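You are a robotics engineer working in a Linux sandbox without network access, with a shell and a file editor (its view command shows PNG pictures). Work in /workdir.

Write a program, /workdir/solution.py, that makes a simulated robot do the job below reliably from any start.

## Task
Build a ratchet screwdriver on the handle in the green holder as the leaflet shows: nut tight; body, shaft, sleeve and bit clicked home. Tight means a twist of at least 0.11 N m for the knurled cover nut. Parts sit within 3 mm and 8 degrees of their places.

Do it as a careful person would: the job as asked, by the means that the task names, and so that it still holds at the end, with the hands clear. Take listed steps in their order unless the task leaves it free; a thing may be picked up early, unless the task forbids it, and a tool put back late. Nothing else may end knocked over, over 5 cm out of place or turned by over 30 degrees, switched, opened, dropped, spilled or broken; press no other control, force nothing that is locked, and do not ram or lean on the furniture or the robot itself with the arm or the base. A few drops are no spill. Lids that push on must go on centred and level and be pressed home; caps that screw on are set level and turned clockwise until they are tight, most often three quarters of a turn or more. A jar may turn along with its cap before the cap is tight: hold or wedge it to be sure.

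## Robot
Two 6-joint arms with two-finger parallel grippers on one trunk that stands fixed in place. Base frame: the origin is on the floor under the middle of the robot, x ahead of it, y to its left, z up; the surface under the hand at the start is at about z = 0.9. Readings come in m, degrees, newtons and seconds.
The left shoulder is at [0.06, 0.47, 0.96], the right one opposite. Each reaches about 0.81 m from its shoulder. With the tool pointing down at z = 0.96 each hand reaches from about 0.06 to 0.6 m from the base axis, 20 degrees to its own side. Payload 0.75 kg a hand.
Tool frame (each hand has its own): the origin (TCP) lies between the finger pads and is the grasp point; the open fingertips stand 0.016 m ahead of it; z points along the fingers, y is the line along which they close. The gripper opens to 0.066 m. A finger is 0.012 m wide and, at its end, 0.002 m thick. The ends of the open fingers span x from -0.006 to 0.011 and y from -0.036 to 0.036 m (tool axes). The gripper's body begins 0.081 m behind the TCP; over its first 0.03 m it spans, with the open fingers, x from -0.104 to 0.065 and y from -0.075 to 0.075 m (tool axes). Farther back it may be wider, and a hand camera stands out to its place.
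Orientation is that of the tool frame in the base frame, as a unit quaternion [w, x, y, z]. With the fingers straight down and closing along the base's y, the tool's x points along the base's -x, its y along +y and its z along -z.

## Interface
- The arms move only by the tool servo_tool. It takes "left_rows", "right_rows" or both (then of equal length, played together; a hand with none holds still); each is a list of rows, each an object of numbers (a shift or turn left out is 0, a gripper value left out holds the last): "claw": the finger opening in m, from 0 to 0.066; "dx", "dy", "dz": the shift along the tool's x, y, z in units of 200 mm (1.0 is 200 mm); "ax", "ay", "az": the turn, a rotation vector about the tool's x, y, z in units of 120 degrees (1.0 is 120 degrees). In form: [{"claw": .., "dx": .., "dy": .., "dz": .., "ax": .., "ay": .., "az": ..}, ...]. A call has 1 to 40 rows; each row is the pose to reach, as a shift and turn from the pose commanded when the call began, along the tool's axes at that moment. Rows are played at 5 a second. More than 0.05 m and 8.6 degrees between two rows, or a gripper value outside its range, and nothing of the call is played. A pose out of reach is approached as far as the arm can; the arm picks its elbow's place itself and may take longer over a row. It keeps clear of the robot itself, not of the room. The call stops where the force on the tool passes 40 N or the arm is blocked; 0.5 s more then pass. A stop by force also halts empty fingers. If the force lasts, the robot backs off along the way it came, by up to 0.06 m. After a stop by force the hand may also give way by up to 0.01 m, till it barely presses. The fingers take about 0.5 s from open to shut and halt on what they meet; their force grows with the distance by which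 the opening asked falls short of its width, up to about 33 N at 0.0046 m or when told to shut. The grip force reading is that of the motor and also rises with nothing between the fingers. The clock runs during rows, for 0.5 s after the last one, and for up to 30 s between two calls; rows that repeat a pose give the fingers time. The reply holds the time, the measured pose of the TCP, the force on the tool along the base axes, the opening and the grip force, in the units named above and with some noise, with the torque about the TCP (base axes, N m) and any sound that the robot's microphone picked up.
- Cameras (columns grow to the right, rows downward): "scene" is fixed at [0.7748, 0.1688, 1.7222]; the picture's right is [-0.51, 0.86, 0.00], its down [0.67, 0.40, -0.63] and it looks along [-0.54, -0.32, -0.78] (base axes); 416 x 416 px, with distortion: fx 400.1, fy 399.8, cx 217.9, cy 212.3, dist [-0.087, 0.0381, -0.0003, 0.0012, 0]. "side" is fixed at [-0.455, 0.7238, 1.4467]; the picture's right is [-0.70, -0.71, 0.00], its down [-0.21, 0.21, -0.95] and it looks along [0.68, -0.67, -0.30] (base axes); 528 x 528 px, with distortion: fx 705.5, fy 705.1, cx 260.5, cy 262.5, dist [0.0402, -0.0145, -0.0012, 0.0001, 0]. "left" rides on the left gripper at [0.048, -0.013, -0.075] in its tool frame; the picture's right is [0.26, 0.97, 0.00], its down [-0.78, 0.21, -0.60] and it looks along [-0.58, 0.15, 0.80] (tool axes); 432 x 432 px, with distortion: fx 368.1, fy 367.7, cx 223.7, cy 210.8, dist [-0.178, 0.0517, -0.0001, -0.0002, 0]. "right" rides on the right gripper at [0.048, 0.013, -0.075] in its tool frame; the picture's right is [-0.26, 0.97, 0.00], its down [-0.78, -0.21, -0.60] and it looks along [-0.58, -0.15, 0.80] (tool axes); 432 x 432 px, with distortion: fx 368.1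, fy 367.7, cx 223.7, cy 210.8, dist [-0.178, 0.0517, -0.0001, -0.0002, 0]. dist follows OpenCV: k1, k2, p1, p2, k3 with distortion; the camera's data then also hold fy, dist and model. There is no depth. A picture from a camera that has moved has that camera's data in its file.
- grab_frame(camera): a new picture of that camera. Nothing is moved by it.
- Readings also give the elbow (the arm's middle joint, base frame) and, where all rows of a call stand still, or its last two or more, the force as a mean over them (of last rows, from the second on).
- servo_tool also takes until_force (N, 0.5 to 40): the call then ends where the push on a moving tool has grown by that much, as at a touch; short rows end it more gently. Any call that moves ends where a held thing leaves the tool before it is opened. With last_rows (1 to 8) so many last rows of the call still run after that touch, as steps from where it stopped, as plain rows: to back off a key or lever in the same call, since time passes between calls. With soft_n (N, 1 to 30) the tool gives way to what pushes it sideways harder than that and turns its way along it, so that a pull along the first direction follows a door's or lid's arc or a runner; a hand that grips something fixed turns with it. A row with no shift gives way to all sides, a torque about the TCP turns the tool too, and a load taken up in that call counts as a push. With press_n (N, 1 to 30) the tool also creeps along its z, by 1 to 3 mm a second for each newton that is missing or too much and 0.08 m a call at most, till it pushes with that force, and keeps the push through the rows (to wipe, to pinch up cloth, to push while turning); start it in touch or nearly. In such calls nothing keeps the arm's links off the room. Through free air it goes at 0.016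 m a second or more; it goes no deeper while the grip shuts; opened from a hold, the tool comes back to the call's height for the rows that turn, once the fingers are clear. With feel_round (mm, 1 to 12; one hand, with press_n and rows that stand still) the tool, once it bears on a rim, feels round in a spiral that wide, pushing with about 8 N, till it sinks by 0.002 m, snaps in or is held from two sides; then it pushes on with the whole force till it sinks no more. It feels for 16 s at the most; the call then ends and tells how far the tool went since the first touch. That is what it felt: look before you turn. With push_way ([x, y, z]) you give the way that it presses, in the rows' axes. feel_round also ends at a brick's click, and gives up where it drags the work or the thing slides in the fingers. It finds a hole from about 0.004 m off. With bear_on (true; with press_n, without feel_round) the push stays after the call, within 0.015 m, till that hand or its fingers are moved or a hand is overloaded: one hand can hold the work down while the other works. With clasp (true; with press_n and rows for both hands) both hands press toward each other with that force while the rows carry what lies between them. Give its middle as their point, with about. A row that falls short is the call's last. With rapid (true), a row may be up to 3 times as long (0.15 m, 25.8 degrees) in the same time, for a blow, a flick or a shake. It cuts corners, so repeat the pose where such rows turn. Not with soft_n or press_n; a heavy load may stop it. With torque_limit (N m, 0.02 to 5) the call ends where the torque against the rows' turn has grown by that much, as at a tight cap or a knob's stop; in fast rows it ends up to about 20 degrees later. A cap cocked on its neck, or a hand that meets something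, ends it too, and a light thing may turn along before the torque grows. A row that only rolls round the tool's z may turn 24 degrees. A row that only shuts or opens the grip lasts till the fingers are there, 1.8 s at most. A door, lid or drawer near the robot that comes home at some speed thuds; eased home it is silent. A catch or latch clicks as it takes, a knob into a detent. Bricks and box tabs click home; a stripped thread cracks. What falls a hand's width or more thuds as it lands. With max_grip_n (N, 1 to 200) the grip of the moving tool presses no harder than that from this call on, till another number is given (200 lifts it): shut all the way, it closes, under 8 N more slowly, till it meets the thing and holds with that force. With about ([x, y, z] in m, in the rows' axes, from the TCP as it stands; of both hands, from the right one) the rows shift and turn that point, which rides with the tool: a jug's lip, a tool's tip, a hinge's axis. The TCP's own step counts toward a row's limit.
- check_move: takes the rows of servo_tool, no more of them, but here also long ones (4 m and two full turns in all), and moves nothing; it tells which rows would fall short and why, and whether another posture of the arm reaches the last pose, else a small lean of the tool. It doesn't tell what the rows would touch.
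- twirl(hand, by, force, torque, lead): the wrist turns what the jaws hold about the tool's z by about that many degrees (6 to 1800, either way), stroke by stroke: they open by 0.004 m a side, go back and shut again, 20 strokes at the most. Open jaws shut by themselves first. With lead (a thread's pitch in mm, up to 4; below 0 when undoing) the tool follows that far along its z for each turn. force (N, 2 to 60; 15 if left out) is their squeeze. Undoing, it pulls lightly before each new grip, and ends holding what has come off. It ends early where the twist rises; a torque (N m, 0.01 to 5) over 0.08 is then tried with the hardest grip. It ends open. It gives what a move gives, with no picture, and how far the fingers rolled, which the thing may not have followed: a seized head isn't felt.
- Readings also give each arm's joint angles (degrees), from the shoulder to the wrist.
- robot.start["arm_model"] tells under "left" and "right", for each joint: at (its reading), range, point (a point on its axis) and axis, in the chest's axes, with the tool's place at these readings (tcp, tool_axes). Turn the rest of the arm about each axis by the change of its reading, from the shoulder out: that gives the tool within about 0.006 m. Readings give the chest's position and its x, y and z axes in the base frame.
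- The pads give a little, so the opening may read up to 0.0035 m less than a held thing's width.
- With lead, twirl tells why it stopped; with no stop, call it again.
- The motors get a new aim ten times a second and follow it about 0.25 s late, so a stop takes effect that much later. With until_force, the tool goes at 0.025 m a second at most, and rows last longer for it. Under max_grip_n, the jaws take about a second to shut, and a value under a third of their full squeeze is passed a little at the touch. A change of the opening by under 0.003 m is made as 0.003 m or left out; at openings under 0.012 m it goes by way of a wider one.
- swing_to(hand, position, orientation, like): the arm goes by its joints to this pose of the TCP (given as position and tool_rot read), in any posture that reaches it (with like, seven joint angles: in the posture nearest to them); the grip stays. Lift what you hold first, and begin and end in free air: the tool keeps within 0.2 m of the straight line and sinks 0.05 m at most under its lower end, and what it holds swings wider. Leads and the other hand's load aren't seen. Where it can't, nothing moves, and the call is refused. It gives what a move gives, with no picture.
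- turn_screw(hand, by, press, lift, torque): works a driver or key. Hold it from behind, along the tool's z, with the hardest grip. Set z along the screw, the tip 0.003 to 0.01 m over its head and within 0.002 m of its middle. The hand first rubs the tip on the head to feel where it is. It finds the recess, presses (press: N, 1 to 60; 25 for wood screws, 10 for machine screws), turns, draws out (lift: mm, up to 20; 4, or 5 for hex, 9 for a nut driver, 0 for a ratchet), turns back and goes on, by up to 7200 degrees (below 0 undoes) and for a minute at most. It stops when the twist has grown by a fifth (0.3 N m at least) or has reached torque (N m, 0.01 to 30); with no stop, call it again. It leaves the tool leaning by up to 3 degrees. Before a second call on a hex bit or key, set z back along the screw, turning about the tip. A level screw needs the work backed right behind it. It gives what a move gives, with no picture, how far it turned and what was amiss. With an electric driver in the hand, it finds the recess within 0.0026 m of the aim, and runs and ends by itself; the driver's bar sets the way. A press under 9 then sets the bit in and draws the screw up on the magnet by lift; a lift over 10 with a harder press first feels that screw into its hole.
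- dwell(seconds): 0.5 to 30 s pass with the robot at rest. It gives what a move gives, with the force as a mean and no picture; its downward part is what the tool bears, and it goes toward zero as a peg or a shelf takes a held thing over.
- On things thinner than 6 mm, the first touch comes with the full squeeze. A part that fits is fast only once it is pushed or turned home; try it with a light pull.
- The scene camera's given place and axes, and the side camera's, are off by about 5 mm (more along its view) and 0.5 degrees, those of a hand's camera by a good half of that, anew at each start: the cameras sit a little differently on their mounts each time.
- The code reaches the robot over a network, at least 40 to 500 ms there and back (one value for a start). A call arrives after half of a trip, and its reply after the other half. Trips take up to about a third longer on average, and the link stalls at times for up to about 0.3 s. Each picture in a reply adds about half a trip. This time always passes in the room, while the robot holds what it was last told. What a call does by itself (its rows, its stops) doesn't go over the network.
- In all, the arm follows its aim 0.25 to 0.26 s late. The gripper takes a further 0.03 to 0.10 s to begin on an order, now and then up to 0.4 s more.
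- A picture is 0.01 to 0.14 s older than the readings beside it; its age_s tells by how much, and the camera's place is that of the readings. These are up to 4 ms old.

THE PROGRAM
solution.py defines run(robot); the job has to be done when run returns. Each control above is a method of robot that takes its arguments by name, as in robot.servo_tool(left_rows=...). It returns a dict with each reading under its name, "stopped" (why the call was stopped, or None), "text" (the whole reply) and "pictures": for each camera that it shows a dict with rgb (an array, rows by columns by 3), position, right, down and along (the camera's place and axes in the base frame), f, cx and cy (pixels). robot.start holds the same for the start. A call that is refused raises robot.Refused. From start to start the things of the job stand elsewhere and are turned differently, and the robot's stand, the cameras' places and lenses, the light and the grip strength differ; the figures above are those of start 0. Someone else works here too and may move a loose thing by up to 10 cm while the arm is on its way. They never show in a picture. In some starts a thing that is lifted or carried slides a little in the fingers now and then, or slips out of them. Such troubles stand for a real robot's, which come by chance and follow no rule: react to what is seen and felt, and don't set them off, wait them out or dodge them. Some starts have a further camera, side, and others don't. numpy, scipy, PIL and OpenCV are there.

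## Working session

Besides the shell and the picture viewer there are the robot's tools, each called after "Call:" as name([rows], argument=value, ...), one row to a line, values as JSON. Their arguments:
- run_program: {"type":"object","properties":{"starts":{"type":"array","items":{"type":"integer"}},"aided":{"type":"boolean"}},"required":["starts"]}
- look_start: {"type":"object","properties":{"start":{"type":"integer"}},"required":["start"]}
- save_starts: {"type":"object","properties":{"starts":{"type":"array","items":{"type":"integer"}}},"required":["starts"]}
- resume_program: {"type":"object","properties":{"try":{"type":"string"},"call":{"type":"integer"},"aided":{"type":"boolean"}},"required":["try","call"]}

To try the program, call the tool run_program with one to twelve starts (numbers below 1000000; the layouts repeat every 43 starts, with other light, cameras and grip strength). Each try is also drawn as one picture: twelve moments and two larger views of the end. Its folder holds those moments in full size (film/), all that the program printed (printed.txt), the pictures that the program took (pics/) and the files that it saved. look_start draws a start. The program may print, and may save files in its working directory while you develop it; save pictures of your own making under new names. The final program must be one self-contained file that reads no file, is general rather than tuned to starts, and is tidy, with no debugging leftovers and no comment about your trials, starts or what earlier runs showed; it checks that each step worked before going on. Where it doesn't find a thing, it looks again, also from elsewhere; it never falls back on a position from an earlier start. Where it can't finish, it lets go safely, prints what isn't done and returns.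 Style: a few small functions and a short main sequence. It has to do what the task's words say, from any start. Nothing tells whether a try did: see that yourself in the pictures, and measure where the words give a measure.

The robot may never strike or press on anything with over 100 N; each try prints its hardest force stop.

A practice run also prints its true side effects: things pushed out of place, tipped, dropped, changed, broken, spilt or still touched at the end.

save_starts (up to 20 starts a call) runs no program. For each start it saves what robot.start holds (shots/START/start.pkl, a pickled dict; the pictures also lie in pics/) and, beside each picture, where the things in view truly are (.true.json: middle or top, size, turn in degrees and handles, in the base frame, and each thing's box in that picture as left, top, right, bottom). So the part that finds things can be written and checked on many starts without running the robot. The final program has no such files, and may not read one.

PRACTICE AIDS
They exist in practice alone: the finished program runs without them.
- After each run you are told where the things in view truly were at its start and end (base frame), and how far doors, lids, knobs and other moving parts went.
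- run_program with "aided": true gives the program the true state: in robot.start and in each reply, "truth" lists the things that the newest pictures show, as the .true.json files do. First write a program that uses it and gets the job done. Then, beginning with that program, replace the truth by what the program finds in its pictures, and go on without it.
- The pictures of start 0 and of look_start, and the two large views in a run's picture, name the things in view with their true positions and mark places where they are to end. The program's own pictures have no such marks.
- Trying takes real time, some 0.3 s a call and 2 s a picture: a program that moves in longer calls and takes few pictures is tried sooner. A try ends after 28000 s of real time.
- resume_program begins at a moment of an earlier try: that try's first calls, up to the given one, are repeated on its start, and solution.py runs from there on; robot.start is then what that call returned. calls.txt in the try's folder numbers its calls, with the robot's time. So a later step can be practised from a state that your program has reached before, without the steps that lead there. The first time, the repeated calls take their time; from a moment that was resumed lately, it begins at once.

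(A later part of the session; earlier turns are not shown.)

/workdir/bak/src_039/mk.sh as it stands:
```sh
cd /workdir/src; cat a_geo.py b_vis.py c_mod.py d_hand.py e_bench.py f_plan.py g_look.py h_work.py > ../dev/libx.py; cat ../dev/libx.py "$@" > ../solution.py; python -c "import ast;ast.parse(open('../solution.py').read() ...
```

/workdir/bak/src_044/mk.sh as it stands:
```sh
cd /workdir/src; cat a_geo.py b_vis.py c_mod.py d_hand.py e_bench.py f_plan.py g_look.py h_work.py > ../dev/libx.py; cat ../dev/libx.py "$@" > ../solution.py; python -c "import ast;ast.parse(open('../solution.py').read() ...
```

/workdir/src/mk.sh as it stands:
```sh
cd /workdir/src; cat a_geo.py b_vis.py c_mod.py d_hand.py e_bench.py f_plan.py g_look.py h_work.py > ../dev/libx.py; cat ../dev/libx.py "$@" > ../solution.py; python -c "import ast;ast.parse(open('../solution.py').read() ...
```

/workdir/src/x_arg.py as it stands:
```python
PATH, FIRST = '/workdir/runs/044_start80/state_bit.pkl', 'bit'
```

```bash
cd /workdir/src; cat d_hand.py; cat x_dbg.py
```

```text
# ---------------------------------------------------------------- the hands

PLAY, SAG = np.array([[0.11, 1.0, 0.42, 0.17, 0.3, 0.17], [0, 1.15, 0.35, 0, 0.1, 0]]) * DEG
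STIFFNESS = np.array([2.4, 2.65, 4.5, 0.9, 1.5, 0.15]) / DEG


class Hand:
    """One arm: its readings, corrected by what its camera has seen, and moves that allow for the joints' friction."""

    def __init__(self, robot, side):
        self.robot, self.side, self.reply = robot, side, robot.start
        self.aim, self.clicked, self.thudded = self.reading(), False, False
        self.offsets, self.checked, self.memory = np.zeros(6), None, []
        self.play, self.sag = PLAY, SAG
        across = 1 if side == 'right' else -1
        self.rest = frame([0.28, -0.45 * across, 1.18]) @ pointing(0, 0)
        self.mount = shift(48.25, 12.8 * across, -74.3) @ spin(z=-165.16 * across) @ spin(y=36.65) @ spin(z=-90)
        self.mount = self.mount @ nudged(np.eye(4), self.mount_error())

    def mount_error(self):
        """How the camera sits on its mount, by the fingers in its first picture."""
        return fit(Picture(self.reply['pictures'][self.side]),
                   lambda x: self.fingers(inv(self.mount @ nudged(np.eye(4), x)), self.width(), FINGER),
                   np.array([2, 2, 4, 0.25, 0.25, 0.25]) * UNITS)[1]

    def read(self, name):
        return self.reply[f'{self.side}_{name}']

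    def reading(self):
        return frame(self.read('position'), Rotation.from_quat(np.roll(self.read('tool_rot'), -1)).as_matrix())

    def width(self):
        return self.read('gripper_width') / MM

    def angles(self):
        return joints(self.side, self.reading())

    def pose(self):
        return forward(self.side, self.angles() + self.offsets)

    def correct(self, pose):
        """Takes this, which the camera has shown, for its true pose."""
        self.offsets, self.checked = joints(self.side, pose) - self.angles(), self.angles()
        self.memory.insert(0, (self.checked, self.offsets))

    def recall(self, pose):
        """Takes up the correction from the posture most like that of this pose; in a new posture it counts as unchecked."""
        if ways := [abs(angles - joints(self.side, pose)).sum() for angles, _ in self.memory]:
            self.offsets, self.checked = self.memory[np.argmin(ways)][1], self.checked if min(ways) < 120 * DEG else None

    def resting(self):
        return np.linalg.norm((self.pose() - self.rest)[:3, 3]) < 0.06

    def doubt(self, scale=1):
        """By how many mm and degrees its pose may be off, after the way it has come since its camera checked it."""
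        if self.checked is None:
            return np.repeat([6, 3], 3) * scale
        way = abs(self.angles() - self.checked).sum() / DEG
        return np.minimum(np.repeat([1, 0.3], 3) * min(0.5 + 0.04 * way, 4) * scale, 4.5)

    def fingers(self, tool, opening, shape=FINGER.mask()):
        return [(shape, tool @ frame([0, side * opening * MM / 2, 0], np.diag([1, side, 1]))) for side in (1, -1)]

    def limbs(self, tool, opening):
        pitch, roll = joints(self.side, tool)[4:] / DEG
        wrist = tool @ frame([0, 0, -WRIST_TO_TCP]) @ spin(z=-roll) @ spin(y=-pitch)
        return self.fingers(tool, opening) + [(GRIPPER, tool), (FOREARM_SHAPE, wrist)]

    def levers(self, point):
        """How far a point of the tool moves for each joint's turn."""
        q = self.angles() + self.offsets
        return np.array([(forward(self.side, q + 1e-5 * unit) - forward(self.side, q)) @ point[:, 3] / 1e-5
                         for unit in np.eye(6)])[:, :3]

    def snap(self):
        return Picture(self.robot.grab_frame(camera=self.side)['pictures'][self.side])

    def send(self, aims, opening=None, lag=30, **options):
        """Plays poses as rows; the arm has to end within lag mm of them."""
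        for first in range(0, len(aims), 40):
            rows = []
            for aim in aims[first:first + 40]:
                amounts = change(np.eye(4), inv(self.aim) @ aim) / np.repeat([0.2, 120 * DEG], 3)
                rows.append(dict(zip(('dx', 'dy', 'dz', 'ax', 'ay', 'az'), map(float, amounts))))
                if opening is not None:
                    rows[-1]['claw'] = float(min(opening, 66) * MM)
            self.reply = self.robot.servo_tool(**{f'{self.side}_rows': rows}, **options)
            self.clicked |= 'snap' in self.reply['text']
            self.thudded |= 'thud' in self.reply['text']
            held = forward(self.side, self.angles() - self.sag)
            trouble = self.reply['stopped'] or np.linalg.norm(held[:3, 3] - aim[:3, 3]) > lag * MM and 'the arm is held back'
            self.aim = held if trouble else aim
            require(not trouble, trouble)

    def swing(self, pose):
        """Through free air to a pose; this also makes sure where the arm is told to be."""
        rotation = np.roll(Rotation.from_matrix(pose[:3, :3]).as_quat(), 1)
        like = np.insert(joints(self.side, pose) / DEG * np.where(self.side == 'left', MIRROR, 1), 2, 0)
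        self.reply = self.robot.swing_to(hand=self.side, position=pose[:3, 3].tolist(), orientation=rotation.tolist(),
                                         like=like.tolist())
        self.aim = pose

    def grip(self, opening, force=200):
        self.send([self.aim] * 2, opening, max_grip_n=force)
        return self.width()

    def drive(self, goals, opening=None, learn=True):
        """Through joint angles: each joint is led by its play in the way it turns, and at the end eased again."""
        ways = np.clip(np.diff([self.angles(), *goals], axis=0) / (0.03 * DEG), -1, 1)
        for k in range(1, len(ways)):
            ways[k] = np.where(ways[k] == 0, ways[k - 1], ways[k])
        aims = [goal - self.sag + way * self.play for goal, way in zip(goals, ways)]
        aims = [forward(self.side, q) for q in aims + [aims[-1]] * 2 + [goals[-1] - self.sag]]
        self.send([aim for pair in zip([self.aim] + aims, aims) for aim in between(*pair, 48, 8.4)], opening)
        if learn:
            miss = np.clip(self.angles() - goals[-1], -1.5 * DEG, 1.5 * DEG)
            lesson = np.array([0.2, 0.5, 0.25, 0.2, 0.25, 0.2]) * miss * (abs(ways[-1]) == 1)
            self.sag = np.clip(self.sag + 0.55 * lesson, SAG - 0.65 * DEG, SAG + 0.65 * DEG)
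            self.play = np.clip(self.play - 0.45 * lesson * ways[-1], 0.5 * PLAY, 1.7 * PLAY)

    def way(self, poses, step):
        """Poses along straight ways from here through the given ones, turning as the joints would."""
        way = []
        for start, end in zip((self.pose(), *poses), poses):
            first, last = joints(self.side, start), joints(self.side, end)
            count = int(max(np.linalg.norm(end[:3, 3] - start[:3, 3]) / MM, 4 * abs(last - first).max() / DEG) / step) + 1
            for place, q in zip(np.linspace(start[:3, 3], end[:3, 3], count + 1)[1:], np.linspace(first, last, count + 1)[1:]):
                way.append(forward(self.side, np.clip(joints(self.side, frame(place, forward(self.side, q)[:3, :3])), *RANGES)))
        return np.array(way)

    def move(self, *poses, step=20, opening=None, learn=True):
        self.drive(joints(self.side, self.way(poses, step)) - self.offsets, opening, learn)

    def rise(self, height):
        self.move(shift(z=height) @ self.pose(), step=5)

    def finest_joints(self, point):
        """The shoulder, for the height, and the two joints that move a point of the tool sideways most finely."""
        levers = self.levers(point)
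        lengths = np.linalg.norm(levers, axis=1) + 1e-6
        coarseness = PLAY * lengths / MM + 0.08 / lengths
        return max(([1, *pair] for pair in combinations((0, 2, 3, 4), 2)),
                   key=lambda trio: abs(np.linalg.det(levers[trio])) / lengths[trio].prod() / coarseness[trio[1:]].sum())

    def settle(self, goal, point, within, slack=1):
        """Brings a point of the tool to its goal: within so many mm sideways, and slack mm in height.

        The joints stick and slip, so the last bit is tried with few of them, from a run-up, till it fits."""
        for count in range(20):
            trio, miss = self.finest_joints(point), change(self.pose() @ point, goal @ point)
            require(count < 2 or np.linalg.norm(miss[:2]) < 10 * MM, 'the hand is caught on something')
            per_mm = MM / np.linalg.norm(self.levers(point)[trio], axis=1)
            misses = np.linalg.solve(self.levers(point)[trio].T, miss[:3]) / per_mm
            needed = abs(misses) > np.array([slack, within, within]) * max(1, count / 10)
            if (abs(misses) > [5, 3, 3]).any() or np.linalg.norm(miss[3:]) > 1.3 * DEG:
                self.move(goal)
            elif needed.any():
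                run_up = -np.sign(misses) * [0, 2.4, 2.4] * (abs(misses) < 1.4)
                self.drive([self.angles() + step * needed * per_mm @ np.eye(6)[trio] for step in (run_up, run_up, misses)])
            else:
                break

    def above(self, goal, point):
        return (self.pose() @ point - goal @ point)[2, 3] / MM

    def dip(self, goal, point):
        """Down by the shoulder alone, so that no other joint slips, to the goal's height or till held up."""
        per_mm = np.eye(6)[1] * MM / np.linalg.norm(self.levers(point)[1])
        for extra in (0, 1.5, 3):
            rest = self.above(goal, point)
            if rest > 0.5:
                self.drive([self.angles() + per_mm * (rest + extra) * share for share in (0.3, 0.6, 1)], learn=False)

    def touch(self, point):
        """Down in short steps till held up."""
        for _ in range(8):
            self.dip(goal := shift(z=-3) @ self.pose(), point)
            if self.above(goal, point) > 1.8:
                break

    def enter(self, goal, point):
        """Lines up a point of the tool so that the shoulder alone takes it through its goal, and does so."""
        per_mm = np.eye(6)[1] * MM / np.linalg.norm(self.levers(point)[1])
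        self.settle(forward(self.side, joints(self.side, goal) - 4 * per_mm), point, 0.3, 2)
        self.dip(shift(z=-2) @ goal, point)

    def sink(self, goal, point):
        """Straight down in short stages to the goal or till held up. Returns whether it went freely all the way."""
        extra, free = 0, True
        while (rest := self.above(goal, point)) > 0.8 and extra < 7:
            self.move(shift(z=max(rest - 5, 0) - extra) @ goal, step=2, learn=False)
            extra = 0 if rest - self.above(goal, point) > 1 else extra + 2.5
            free = free and (not extra or rest < 3)
        return free

    def press(self, point, force):
        """Pushes straight down with a point of the tool, each joint led by its share of the load, and eases again."""
        load = -self.levers(point)[:, 2] * force / STIFFNESS + np.eye(6)[1] * self.play
        for shares in ((0.2, 0.4, 0.6, 0.8, 1, 1, 1, 1), (0.6, 0.3, 0)):
            self.send([forward(self.side, self.angles() - self.sag + load * share) for share in shares], lag=150)


import pickle, os, time, traceback
LOGF = open('log.txt', 'w')
np.set_printoptions(suppress=True, linewidth=200)
D = dict(n=0, calls=0, last=None, fits=[], t0=time.time(), rep=None)
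def log(*a): print(*a, file=LOGF, flush=True)
_print = print
def print(*a, **k):
    _print(*a, **k)
    if not k: log('!!', *a, 'call', D['calls'])
def fmt(v): return '[' + ' '.join(f'{a:.1f}' for a in np.asarray(v) / UNITS[:len(v)]) + ']'
def draw(pic, shapes, name, scale=2):
    im = cv2.resize((255 * (pic.rgb[..., ::-1] / 255.) ** .75).astype(np.uint8), None, fx=scale, fy=scale, interpolation=cv2.INTER_CUBIC)
    if shapes:
        for p in pic.outline(shapes, 3)[2]: cv2.circle(im, tuple(np.round(((p + .5) * scale - .5) * 16).astype(int)), 11, (0, 0, 255), -1, cv2.LINE_AA, 4)
    cv2.imwrite(name + '.jpg', im, [1, 85])
WORD = {'body': 'ratchet body', 'nut': 'cover nut', 'bit': 'head bit', 'handle': 'bare', 'holder': 'bare'}
def tru(name):
    w = WORD.get(name, name.split()[0])
    return ' | '.join(f"{t['centre'][:2]} y{t['yaw']:.0f} t{t['tilt']} z{t['foot_top_z'][0]}" for t in (D['last'] or {}).get('truth', []) if w in t['name'] and 'socket' not in t['name'])
class Counted:
    def __init__(s, r): s.r = r; s.start = r.start; s.Refused = r.Refused
    def __getattr__(s, k):
        def f(**a):
            D['calls'] += 1; r = getattr(s.r, k)(**a)
            if k == 'grab_frame': D['last'] = r
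            else:
                D['rep'] = r
                extra = [l for l in r['text'].split('\n') if l and not l.startswith(('left', 'right', 'chest', 'clock', 'stops so', 'stopped'))]
                if extra or r['stopped']: log('     <', D['calls'], r['stopped'] or '', *[e[:150] for e in extra])
            return r
        return f
def force(h): return f"F{list(h.read('wrist_force'))} w{h.width():.1f}"
def wrap(name):
    def deco(g):
        f = globals()[name]; globals()[name] = lambda *a, **k: g(f, *a, **k)
    return deco
@wrap('fit')
def _(f, picture, scene, spread):
    r = f(picture, scene, spread); D['fits'].append((picture, scene(r[1]), r)); return r
@wrap('look')
def _(f, bench, hand, anchor, loose={}, picture=None):
    D['fits'] = []; old = hand.pose(); olds = {t: t.pose() for t in loose}; locs = {t: t.local for t in loose}; d = hand.doubt()[0]
    m = f(bench, hand, anchor, loose, picture)
    if D.get('quiet'): D['quiet'] -= 1; D['among'].append(m.get(next(iter(loose)), 0)); return m
    D['n'] += 1
    pic, shapes, r = max(D['fits'], key=lambda e: e[2][0]); who = next(iter(loose), anchor)
    draw(pic, shapes, f"{D['n']:03d}{who.name.replace(' ', '')}")
    D.setdefault('shots', []).append((D['n'], hand.side, D['last']['pictures'].get(hand.side), old, hand.mount, hand.width()))
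    log('   look', D['n'], hand.side[0], 'd%.1f' % d, fmt(change(old, hand.pose())), '/'.join('%.2f' % e[2][0] for e in D['fits']), f'{anchor.name}:{m.get(anchor, -1):.2f}' * (anchor is not who),
        f'{who.name}:{m.get(who, -1):.2f}', *[fmt(change(locs[t], t.local)) for t in loose], 'T', tru(who.name))
    return m
@wrap('sight')
def _(f, picture, camera, *a):
    D['fits'] = []; t0 = time.time(); s, pose = f(picture, camera, *a); D['n'] += 1
    if D['fits']: pic, shapes, r = max(D['fits'], key=lambda e: e[2][0]); draw(pic, shapes, f"{D['n']:03d}sight")
    log('   sight', D['n'], *['%.2f' % e[2][0] for e in D['fits']], pose is not None and (pose[:3, 3].round(3).tolist(), round(pose[2, 2], 1), round(azimuth(pose[:, 0 if pose[2, 2] > .7 else 2]))), '%.0fs' % (time.time() - t0))
    return s, pose
@wrap('glance')
def _(f, bench, part, hand, spots):
    r = f(bench, part, hand, spots); log('  glance', part.name, '%.2f' % r[0], r[1] is not None and apply(r[1], part.shape.skin).mean(0).round(3).tolist(), 'T', tru(part.name)); return r
@wrap('next_move')
def _(f, bench, part, later=None):
    t0 = time.time(); m = f(bench, part, later); q = lambda t: (joints(m.hand.side, t) / DEG).round().astype(int).tolist()
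    lean = lambda t: round(np.arccos(min(1, -t[2, 2])) / DEG * np.sign(-t[2, 0]))
    if m.hand: log(' plan', part.name, m.hand.side, 'cost %.0f' % m.cost, 'lean', lean(part.pose() @ m.pick), lean(m.target @ m.hold), 'w%.0f' % m.width, 'to', getattr(m.place.parent, 'name', 'table'), 'up' * bool(upright(m.target)), m.target[:3, 3].round(3).tolist(), q(part.pose() @ m.pick), q(m.target @ m.hold), '%.0fs' % (time.time() - t0))
    else: log(' plan none')
    return m
@wrap('route')
def _(f, hand, goal, opening, obstacles, load):
    t0 = time.time(); start = hand.pose(); r = f(hand, goal, opening, obstacles, load)
    d = [((p - e)[:3, 3] / MM).round() for p, e in zip((r[0], r[-2]), (start, goal))]
    if load or time.time() - t0 > 6: log('   route', getattr(load, 'name', ''), len(r), *d, '%.0fs' % (time.time() - t0))
    return r
@wrap('pick')
def _(f, bench, part, move):
    f(bench, part, move); log('  picked', force(move.hand))
@wrap('insert')
def _(f, bench, hand, part, place, goal):
    f(bench, hand, part, place, goal); log('  release', fmt(change(goal.pose(), part.pose())), force(hand))
@wrap('set_down')
def _(f, bench, hand, part, goal):
    f(bench, hand, part, goal); log('  release', fmt(change(goal.pose(), part.pose())), force(hand))
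@wrap('look_among')
def _(f, bench, hand, anchor, part, spread, candidates, picture, *a):
    D['quiet'] = len(candidates); D['among'] = []; m = f(bench, hand, anchor, part, spread, candidates, picture, *a)
    log('    among', *['%.0f' % (100 * v) for v in D['among']], fmt(change(candidates[0], part.local)), 'yaw %.0f' % azimuth(part.pose()[:, 0])); return m
@wrap('stroke')
def _(f, hand, tools):
    r = f(hand, tools); log('  stroke', np.round(r, 2), force(hand)); return r
@wrap('recover')
def _(f, bench):
    log(' recover', [getattr(bench.load(h), 'name', None) for h in bench.hands], [round(h.width(), 1) for h in bench.hands]); f(bench)
@wrap('find')
def _(f, bench, part):
    log(' find', part.name); f(bench, part); log(' found', part.pose()[:3, 3].round(3), 'T', tru(part.name))
@wrap('mount')
def _(f, bench, part):
    state = [{k: v for k, v in h.__dict__.items() if k != 'robot'} for h in bench.hands], [(getattr(t.parent, 'name', None), t.local, t.known) for t in bench.things], D['calls'], D['n']
    for h in state[0]: h['reply'] = {k: v for k, v in h['reply'].items() if k != 'pictures'}
    name = f"state_{part.name.replace(' ', '')}"; D[name] = D.get(name, -1) + 1; pickle.dump(state, open(name + str(D[name] or '') + '.pkl', 'wb'))
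    log('MOUNT', part.name, 'call', D['calls'], 'clock', D['rep']['clock'], 'real %.0f' % (time.time() - D['t0'])); f(bench, part)
    log('DONE', part.name, 'yaw %.0f' % azimuth(part.pose()[:, 0]), 'T', tru(part.name))
for _name in ('enter', 'sink', 'press'):
    def _w(f, name):
        def g(self, a, b):
            c = D['calls']; r = f(self, a, b)
            log('    ', name, fmt(change(a @ b, self.pose() @ b)) if name != 'press' else b, force(self), D['calls'] - c, r)
            return r
        return g
    setattr(Hand, _name, _w(getattr(Hand, _name), _name))
def resumed(robot, path):
    H, T, D['calls'], D['n'] = pickle.load(open(path, 'rb')); Hand.mount_error = lambda s: np.zeros(6)
    bench = Bench(robot); by = {t.name: t for t in bench.things}; D['rep'] = H[0]['reply']
    for h, d in zip(bench.hands, H): h.__dict__.update(d)
    for t, (p, l, k) in zip(bench.things, T): t.parent, t.local, t.known = by.get(p), l, k
    bench.leaflet.shape = bench.leaflet.shape.mask()
    return bench
@wrap('run')
def _(f, robot):
    try: f(Counted(robot))
    except Exception: log(traceback.format_exc()); raise
    finally: pickle.dump(D.get('shots'), open('shots.pkl', 'wb')); log('END calls', D['calls'], 'real %.0f' % (time.time() - D['t0']))

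def _send(f):
    def g(self, aims, *a, **k):
        q0 = self.angles()
        try: return f(self, aims, *a, **k)
        except Mishap:
            log('    SEND', self.side, 'from', (q0 / DEG).round(), 'now', (self.angles() / DEG).round(), np.round(self.read('joint angles')), 'n', len(aims))
            for aim in aims[::max(1, len(aims) // 6)] + [aims[-1]]: log('       ', (joints(self.side, aim) / DEG).round(), aim[:3, 3].round(3))
            raise
    return g
Hand.send = _send(Hand.send)
```

```bash
cd /workdir/src; cat x_res.py; grep -n "MOUNT" ../runs/047_start55/log.txt | head; ls ../runs/047_start55/*.pkl; echo "PATH, FIRST = '/workdir/runs/047_start55/state_bush1.pkl', 'bush'" > x_arg.py; sh mk.sh x_dbg.py x_res.py x_arg.py
```

```text
def run(robot):
    bench = resumed(Counted(robot), PATH)
    try:
        for part in bench.parts[[p.name for p in bench.parts].index(FIRST):]:
            bench.right.clicked = False
            persist(bench, mount, part)
        persist(bench, withdraw)
    except Exception: log(traceback.format_exc())
    pickle.dump(D.get('shots'), open('shots.pkl', 'wb'))
28:MOUNT body call 23 clock 73.4 real 169
58:MOUNT bush call 110 clock 282.9 real 347
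83:MOUNT bush call 173 clock 435.4 real 500
390:MOUNT bush call 282 clock 958.3 real 1284
399:MOUNT bush call 287 clock 976.7 real 1323
408:MOUNT bush call 292 clock 995.5 real 1355
417:MOUNT bush call 297 clock 1013.5 real 1395
429:MOUNT bush call 327 clock 1084.5 real 1457
439:MOUNT bush call 334 clock 1114.8 real 1506
../runs/047_start55/shots.pkl
../runs/047_start55/state_body.pkl
../runs/047_start55/state_bush.pkl
../runs/047_start55/state_bush1.pkl
../runs/047_start55/state_bush2.pkl
../runs/047_start55/state_bush3.pkl
../runs/047_start55/state_bush4.pkl
../runs/047_start55/state_bush5.pkl
../runs/047_start55/state_bush6.pkl
../runs/047_start55/state_bush7.pkl
```

```bash
cd /workdir/src; sed -i 's/index(FIRST):\]:/index(FIRST):][:globals().get("COUNT", 20)]:/' x_res.py; echo "PATH, FIRST, COUNT = '/workdir/runs/047_start55/state_bush1.pkl', 'bush', 1" > x_arg.py; sh mk.sh x_dbg.py x_res.py x_arg.py; sed -n 58,84p ../runs/047_start55/log.txt | cut -c1-200
```

```text
MOUNT bush call 110 clock 282.9 real 347
 plan bush left cost 82 lean 20 20 w14 to table up [0.375, -0.011, 0.925] [-39, 7, 105, -1, 48, 2] [-55, 33, 66, -6, 62, 17] 37s
   look 37 l d6.0 [0.7 -2.2 1.5 0.1 -0.2 0.0] 0.78  bush:0.73 [0.0 -0.1 -0.0 0.3 0.1 0.0] T [0.407, 0.189] y-102 t0 z0.925
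   look 38 l d0.8 [0.0 0.1 -0.1 0.0 -0.0 0.0] 0.77  bush:0.76 [-0.0 0.1 -0.0 0.1 0.0 -0.0] T [0.407, 0.189] y-102 t0 z0.925
   look 39 l d0.7 [0.1 -0.2 -0.2 0.0 0.0 0.0] 0.79  bush:0.78 [0.0 -0.0 -0.0 0.0 0.1 0.0] T [0.407, 0.189] y-102 t0 z0.925
  picked F[-0.1, -0.2, -2.3] w13.3
   route bush 3 [ 0.  0. 37.] [ 0.  0. 25.] 2s
   look 40 l d4.0 [2.2 -2.9 -0.3 -0.2 -0.6 -0.0] 0.70 board:0.86 bush:0.87 [0.1 0.0 0.0 0.2 -0.4 0.1] T [0.378, -0.01] y-131 t0 z0.942
   look 41 l d0.6 [-0.1 0.5 -0.2 0.2 0.0 -0.1] 0.70 board:0.73 bush:0.83 [0.1 0.0 -0.1 0.0 0.2 0.0] T [0.376, -0.007] y-131 t1 z0.932
  release [1.0 -0.8 -0.2 0.7 0.1 -0.2] F[-2.7, 6.5, 1.0] w13.3
 plan bush right cost 21 lean 20 20 w14 to body up [0.425, -0.219, 1.019] [54, 28, 73, 4, 59, -12] [33, 3, 92, 5, 65, -15] 3s
   look 42 r d6.0 [1.1 0.7 0.2 0.0 -0.1 0.0] 0.61  bush:0.64 [-0.1 0.4 -0.1 -0.4 -0.1 -0.0] T [0.378, -0.01] y-131 t0 z0.925
   look 43 r d0.7 [0.6 -0.1 0.1 -0.1 0.1 0.0] 0.64  bush:0.64 [0.1 0.1 -0.0 -0.1 0.1 -0.0] T [0.378, -0.01] y-131 t0 z0.925
   look 44 r d0.6 [0.2 0.1 -0.0 -0.0 0.0 -0.1] 0.65  bush:0.69 [-0.0 -0.0 0.0 -0.1 0.1 -0.0] T [0.378, -0.01] y-131 t0 z0.925
  picked F[3.4, 4.7, 0.1] w13.3
   route bush 3 [  0.   0. 123.] [0. 0. 0.] 3s
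   look 45 r d3.6 [0.3 1.3 0.0 -0.0 -0.4 0.0] 0.64/0.65 body:0.63 bush:0.67 [-0.2 -0.0 0.0 -0.2 0.0 -0.1] T [0.423, -0.219] y-149 t1 z1.053
   look 46 r d0.6 [0.1 0.7 -0.2 0.2 0.0 -0.0] 0.65/0.65 body:0.64 bush:0.69 [0.1 -0.0 -0.1 0.0 0.4 -0.1] T [0.423, -0.219] y-149 t1 z1.046
     enter [1.3 0.5 0.1 -0.3 -0.5 -0.1] F[-0.8, 0.0, 1.9] w13.3 12 None
     sink [0.5 1.0 0.0 0.6 -0.7 0.0] F[2.2, 0.4, 5.3] w13.4 3 False
   look 47 r d0.8 [0.6 0.1 0.1 0.0 0.1 -0.1] 0.61/0.63 body:0.67 bush:0.48 [-1.2 -0.1 -0.0 -0.3 -3.8 -0.4] T [0.424, -0.219] y-148 t18 z1.035
  release [0.5 1.2 16.6 3.9 -4.0 0.2] F[2.2, 0.4, 5.3] w13.4
   look 48 r d0.8 [0.3 0.3 -0.1 -0.0 0.1 0.1] 0.61/0.63  bush:0.19 [-0.1 -0.0 -3.0 -0.0 -0.0 0.0] T [0.422, -0.22] y-139 t25 z1.033
!! the bush is not where it was call 170
 recover [None, None] [20.4, 20.2]
MOUNT bush call 173 clock 435.4 real 500
 find bush
```

Call:
resume_program(try="047_start55", call=173)

```text
start 55: the program ran to its end; ended at 532 s after 35 calls; force stops 0; side effects: none; picture: runs/048_start55/film.png
truly, at the start (base frame, m): small bronze bush middle [0.407, 0.189, 0.931], turned -102.0 degrees; steel pawl middle [0.397, 0.145, 0.929], turned -102.0 degrees; steel pawl middle [0.388, 0.101, 0.929], turned -102.0 degrees; ratchet gear middle [0.451, 0.108, 0.932], turned -102.0 degrees; fluted selector collar middle [0.43, 0.012, 0.932], turned -102.0 degrees; rod magnet middle [0.379, 0.057, 0.928], turned -102.0 degrees; ratchet body middle [0.464, 0.167, 0.927], turned -102.0 degrees; knurled cover nut middle [0.418, -0.044, 0.934], turned -102.0 degrees; screwdriver shaft middle [0.44, 0.059, 0.95], turned -102.0 degrees; bit holder sleeve middle [0.369, 0.013, 0.94], turned -102.0 degrees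; new cross-head bit middle [0.346, -0.105, 0.903], turned -152.0 degrees; deep nineteen millimetre socket middle [0.424, -0.631, 0.938], turned -99.0 degrees; beige parts board middle [0.413, 0.075, 0.912], turned -102.0 degrees; short twelve millimetre socket middle [0.363, -0.689, 0.919], turned -96.0 degrees; bare screwdriver handle middle [0.423, -0.22, 0.962], turned -90.0 degrees; deep twenty-four millimetre socket middle [0.499, -0.631, 0.938], turned -79.0 degrees
truly, at the end (base frame, m): small bronze bush middle [0.423, -0.22, 1.025], turned -51.0 degrees; steel pawl middle [0.397, 0.145, 0.929], turned -102.0 degrees; steel pawl middle [0.388, 0.101, 0.929], turned -102.0 degrees; ratchet gear middle [0.451, 0.108, 0.932], turned -102.0 degrees; fluted selector collar middle [0.43, 0.012, 0.932], turned -102.0 degrees; rod magnet middle [0.379, 0.057, 0.928], turned -102.0 degrees; ratchet body middle [0.423, -0.22, 1.017], turned -90.0 degrees; knurled cover nut middle [0.418, -0.044, 0.934], turned -102.0 degrees; screwdriver shaft middle [0.44, 0.059, 0.95], turned -102.0 degrees; bit holder sleeve middle [0.369, 0.013, 0.94], turned -102.0 degrees; new cross-head bit middle [0.346, -0.105, 0.903], turned -152.0 degrees; deep nineteen millimetre socket middle [0.424, -0.631, 0.938], turned -99.0 degrees; bare screwdriver handle middle [0.423, -0.22, 0.962], turned -90.0 degrees; short twelve millimetre socket middle [0.363, -0.689, 0.919], turned -96.0 degrees; deep twenty-four millimetre socket middle [0.499, -0.631, 0.938], turned -79.0 degrees; short twenty-two millimetre socket middle [0.435, -0.688, 0.919], turned -98.0 degrees
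```

```bash
cd /workdir; cut -c1-200 runs/048_start55/log.txt | head -50; cd src; sh mk.sh x_dbg.py
```

```text
MOUNT bush call 173 clock 435.4 real 127
 find bush
   look 49 r d0.5 [-0.0 -0.0 0.0 0.0 -0.0 -0.0] 0.68  bush:0.68 [0.2 -0.1 0.4 0.4 -0.4 0.0] T 
    among 36 30 22 40 30 60 67 56 [1.8 0.7 1.1 -2.6 -31.7 -4.8] yaw -58
   look 50 r d0.5 [0.0 0.0 0.0 -0.0 0.0 0.0] 0.68  bush:0.68 [0.0 -0.0 0.1 -0.0 0.0 0.0] T 
    among 23 40 40 29 22 28 29 29 68 [1.9 0.7 21.3 14.6 -22.0 -0.2] yaw -58
   look 51 r d0.5 [-0.0 0.0 -0.0 -0.0 -0.0 0.0] 0.68 holder:0.75 bush:0.68 [0.0 -0.0 0.0 0.0 0.0 0.0] T 
    among 68 [0.0 -0.0 0.0 -0.0 0.0 0.0] yaw -58
 found [ 0.426 -0.218  1.037] T 
 plan bush right cost 42 lean 22 -5 w14 to body up [0.425, -0.219, 1.019] [34, 1, 92, 0, 65, 3] [38, 17, 72, -5, 92, -84] 1s
   look 52 r d4.0 [-0.8 0.0 -0.0 -0.1 -0.4 0.4] 0.64  bush:0.59 [-1.6 -0.1 -0.0 -0.0 0.1 0.3] T 
   look 53 r d0.8 [0.3 -0.7 0.1 0.3 0.2 -0.2] 0.65/0.67  bush:0.55 [-0.4 0.1 -0.2 -0.1 0.8 1.4] T 
   look 54 r d0.8 [0.2 -0.1 -0.2 0.1 -0.0 0.0] 0.66/0.68  bush:0.56 [-0.1 0.1 -0.0 0.1 0.1 0.5] T 
  picked F[-0.5, -0.8, -1.0] w13.1
   route bush 3 [0. 0. 0.] [0. 0. 2.] 1s
   look 55 r d4.0 [-0.3 -0.7 -0.5 -0.1 -0.2 0.0] 0.59 body:0.49 bush:0.55 [-1.1 0.0 1.2 0.5 -1.8 0.2] T 
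   look 56 r d0.8 [-0.0 0.4 0.4 -0.0 -0.0 -0.1] 0.64 body:0.56 bush:0.54 [-0.2 0.0 0.3 0.1 0.3 -0.1] T 
     enter [0.3 0.3 -3.4 0.1 0.1 -0.0] F[2.3, 2.6, 1.1] w13.1 6 None
     sink [0.3 0.3 0.6 0.1 0.1 -0.0] F[2.3, 2.6, 1.1] w13.1 0 True
   look 57 r d0.7 [0.2 -0.1 -0.1 0.0 0.0 -0.0] 0.64 body:0.57 bush:0.53 [-0.2 0.0 0.0 0.0 -0.5 -0.0] T 
  release [-0.3 -0.0 16.4 0.7 0.1 -0.1] F[2.3, 2.6, 1.1] w13.1
   look 58 r d0.8 [-0.0 0.1 0.4 -0.1 0.0 0.1] 0.66  bush:0.60 [0.1 0.1 0.6 -0.1 -0.0 0.0] T 
DONE bush yaw 31 T 
```

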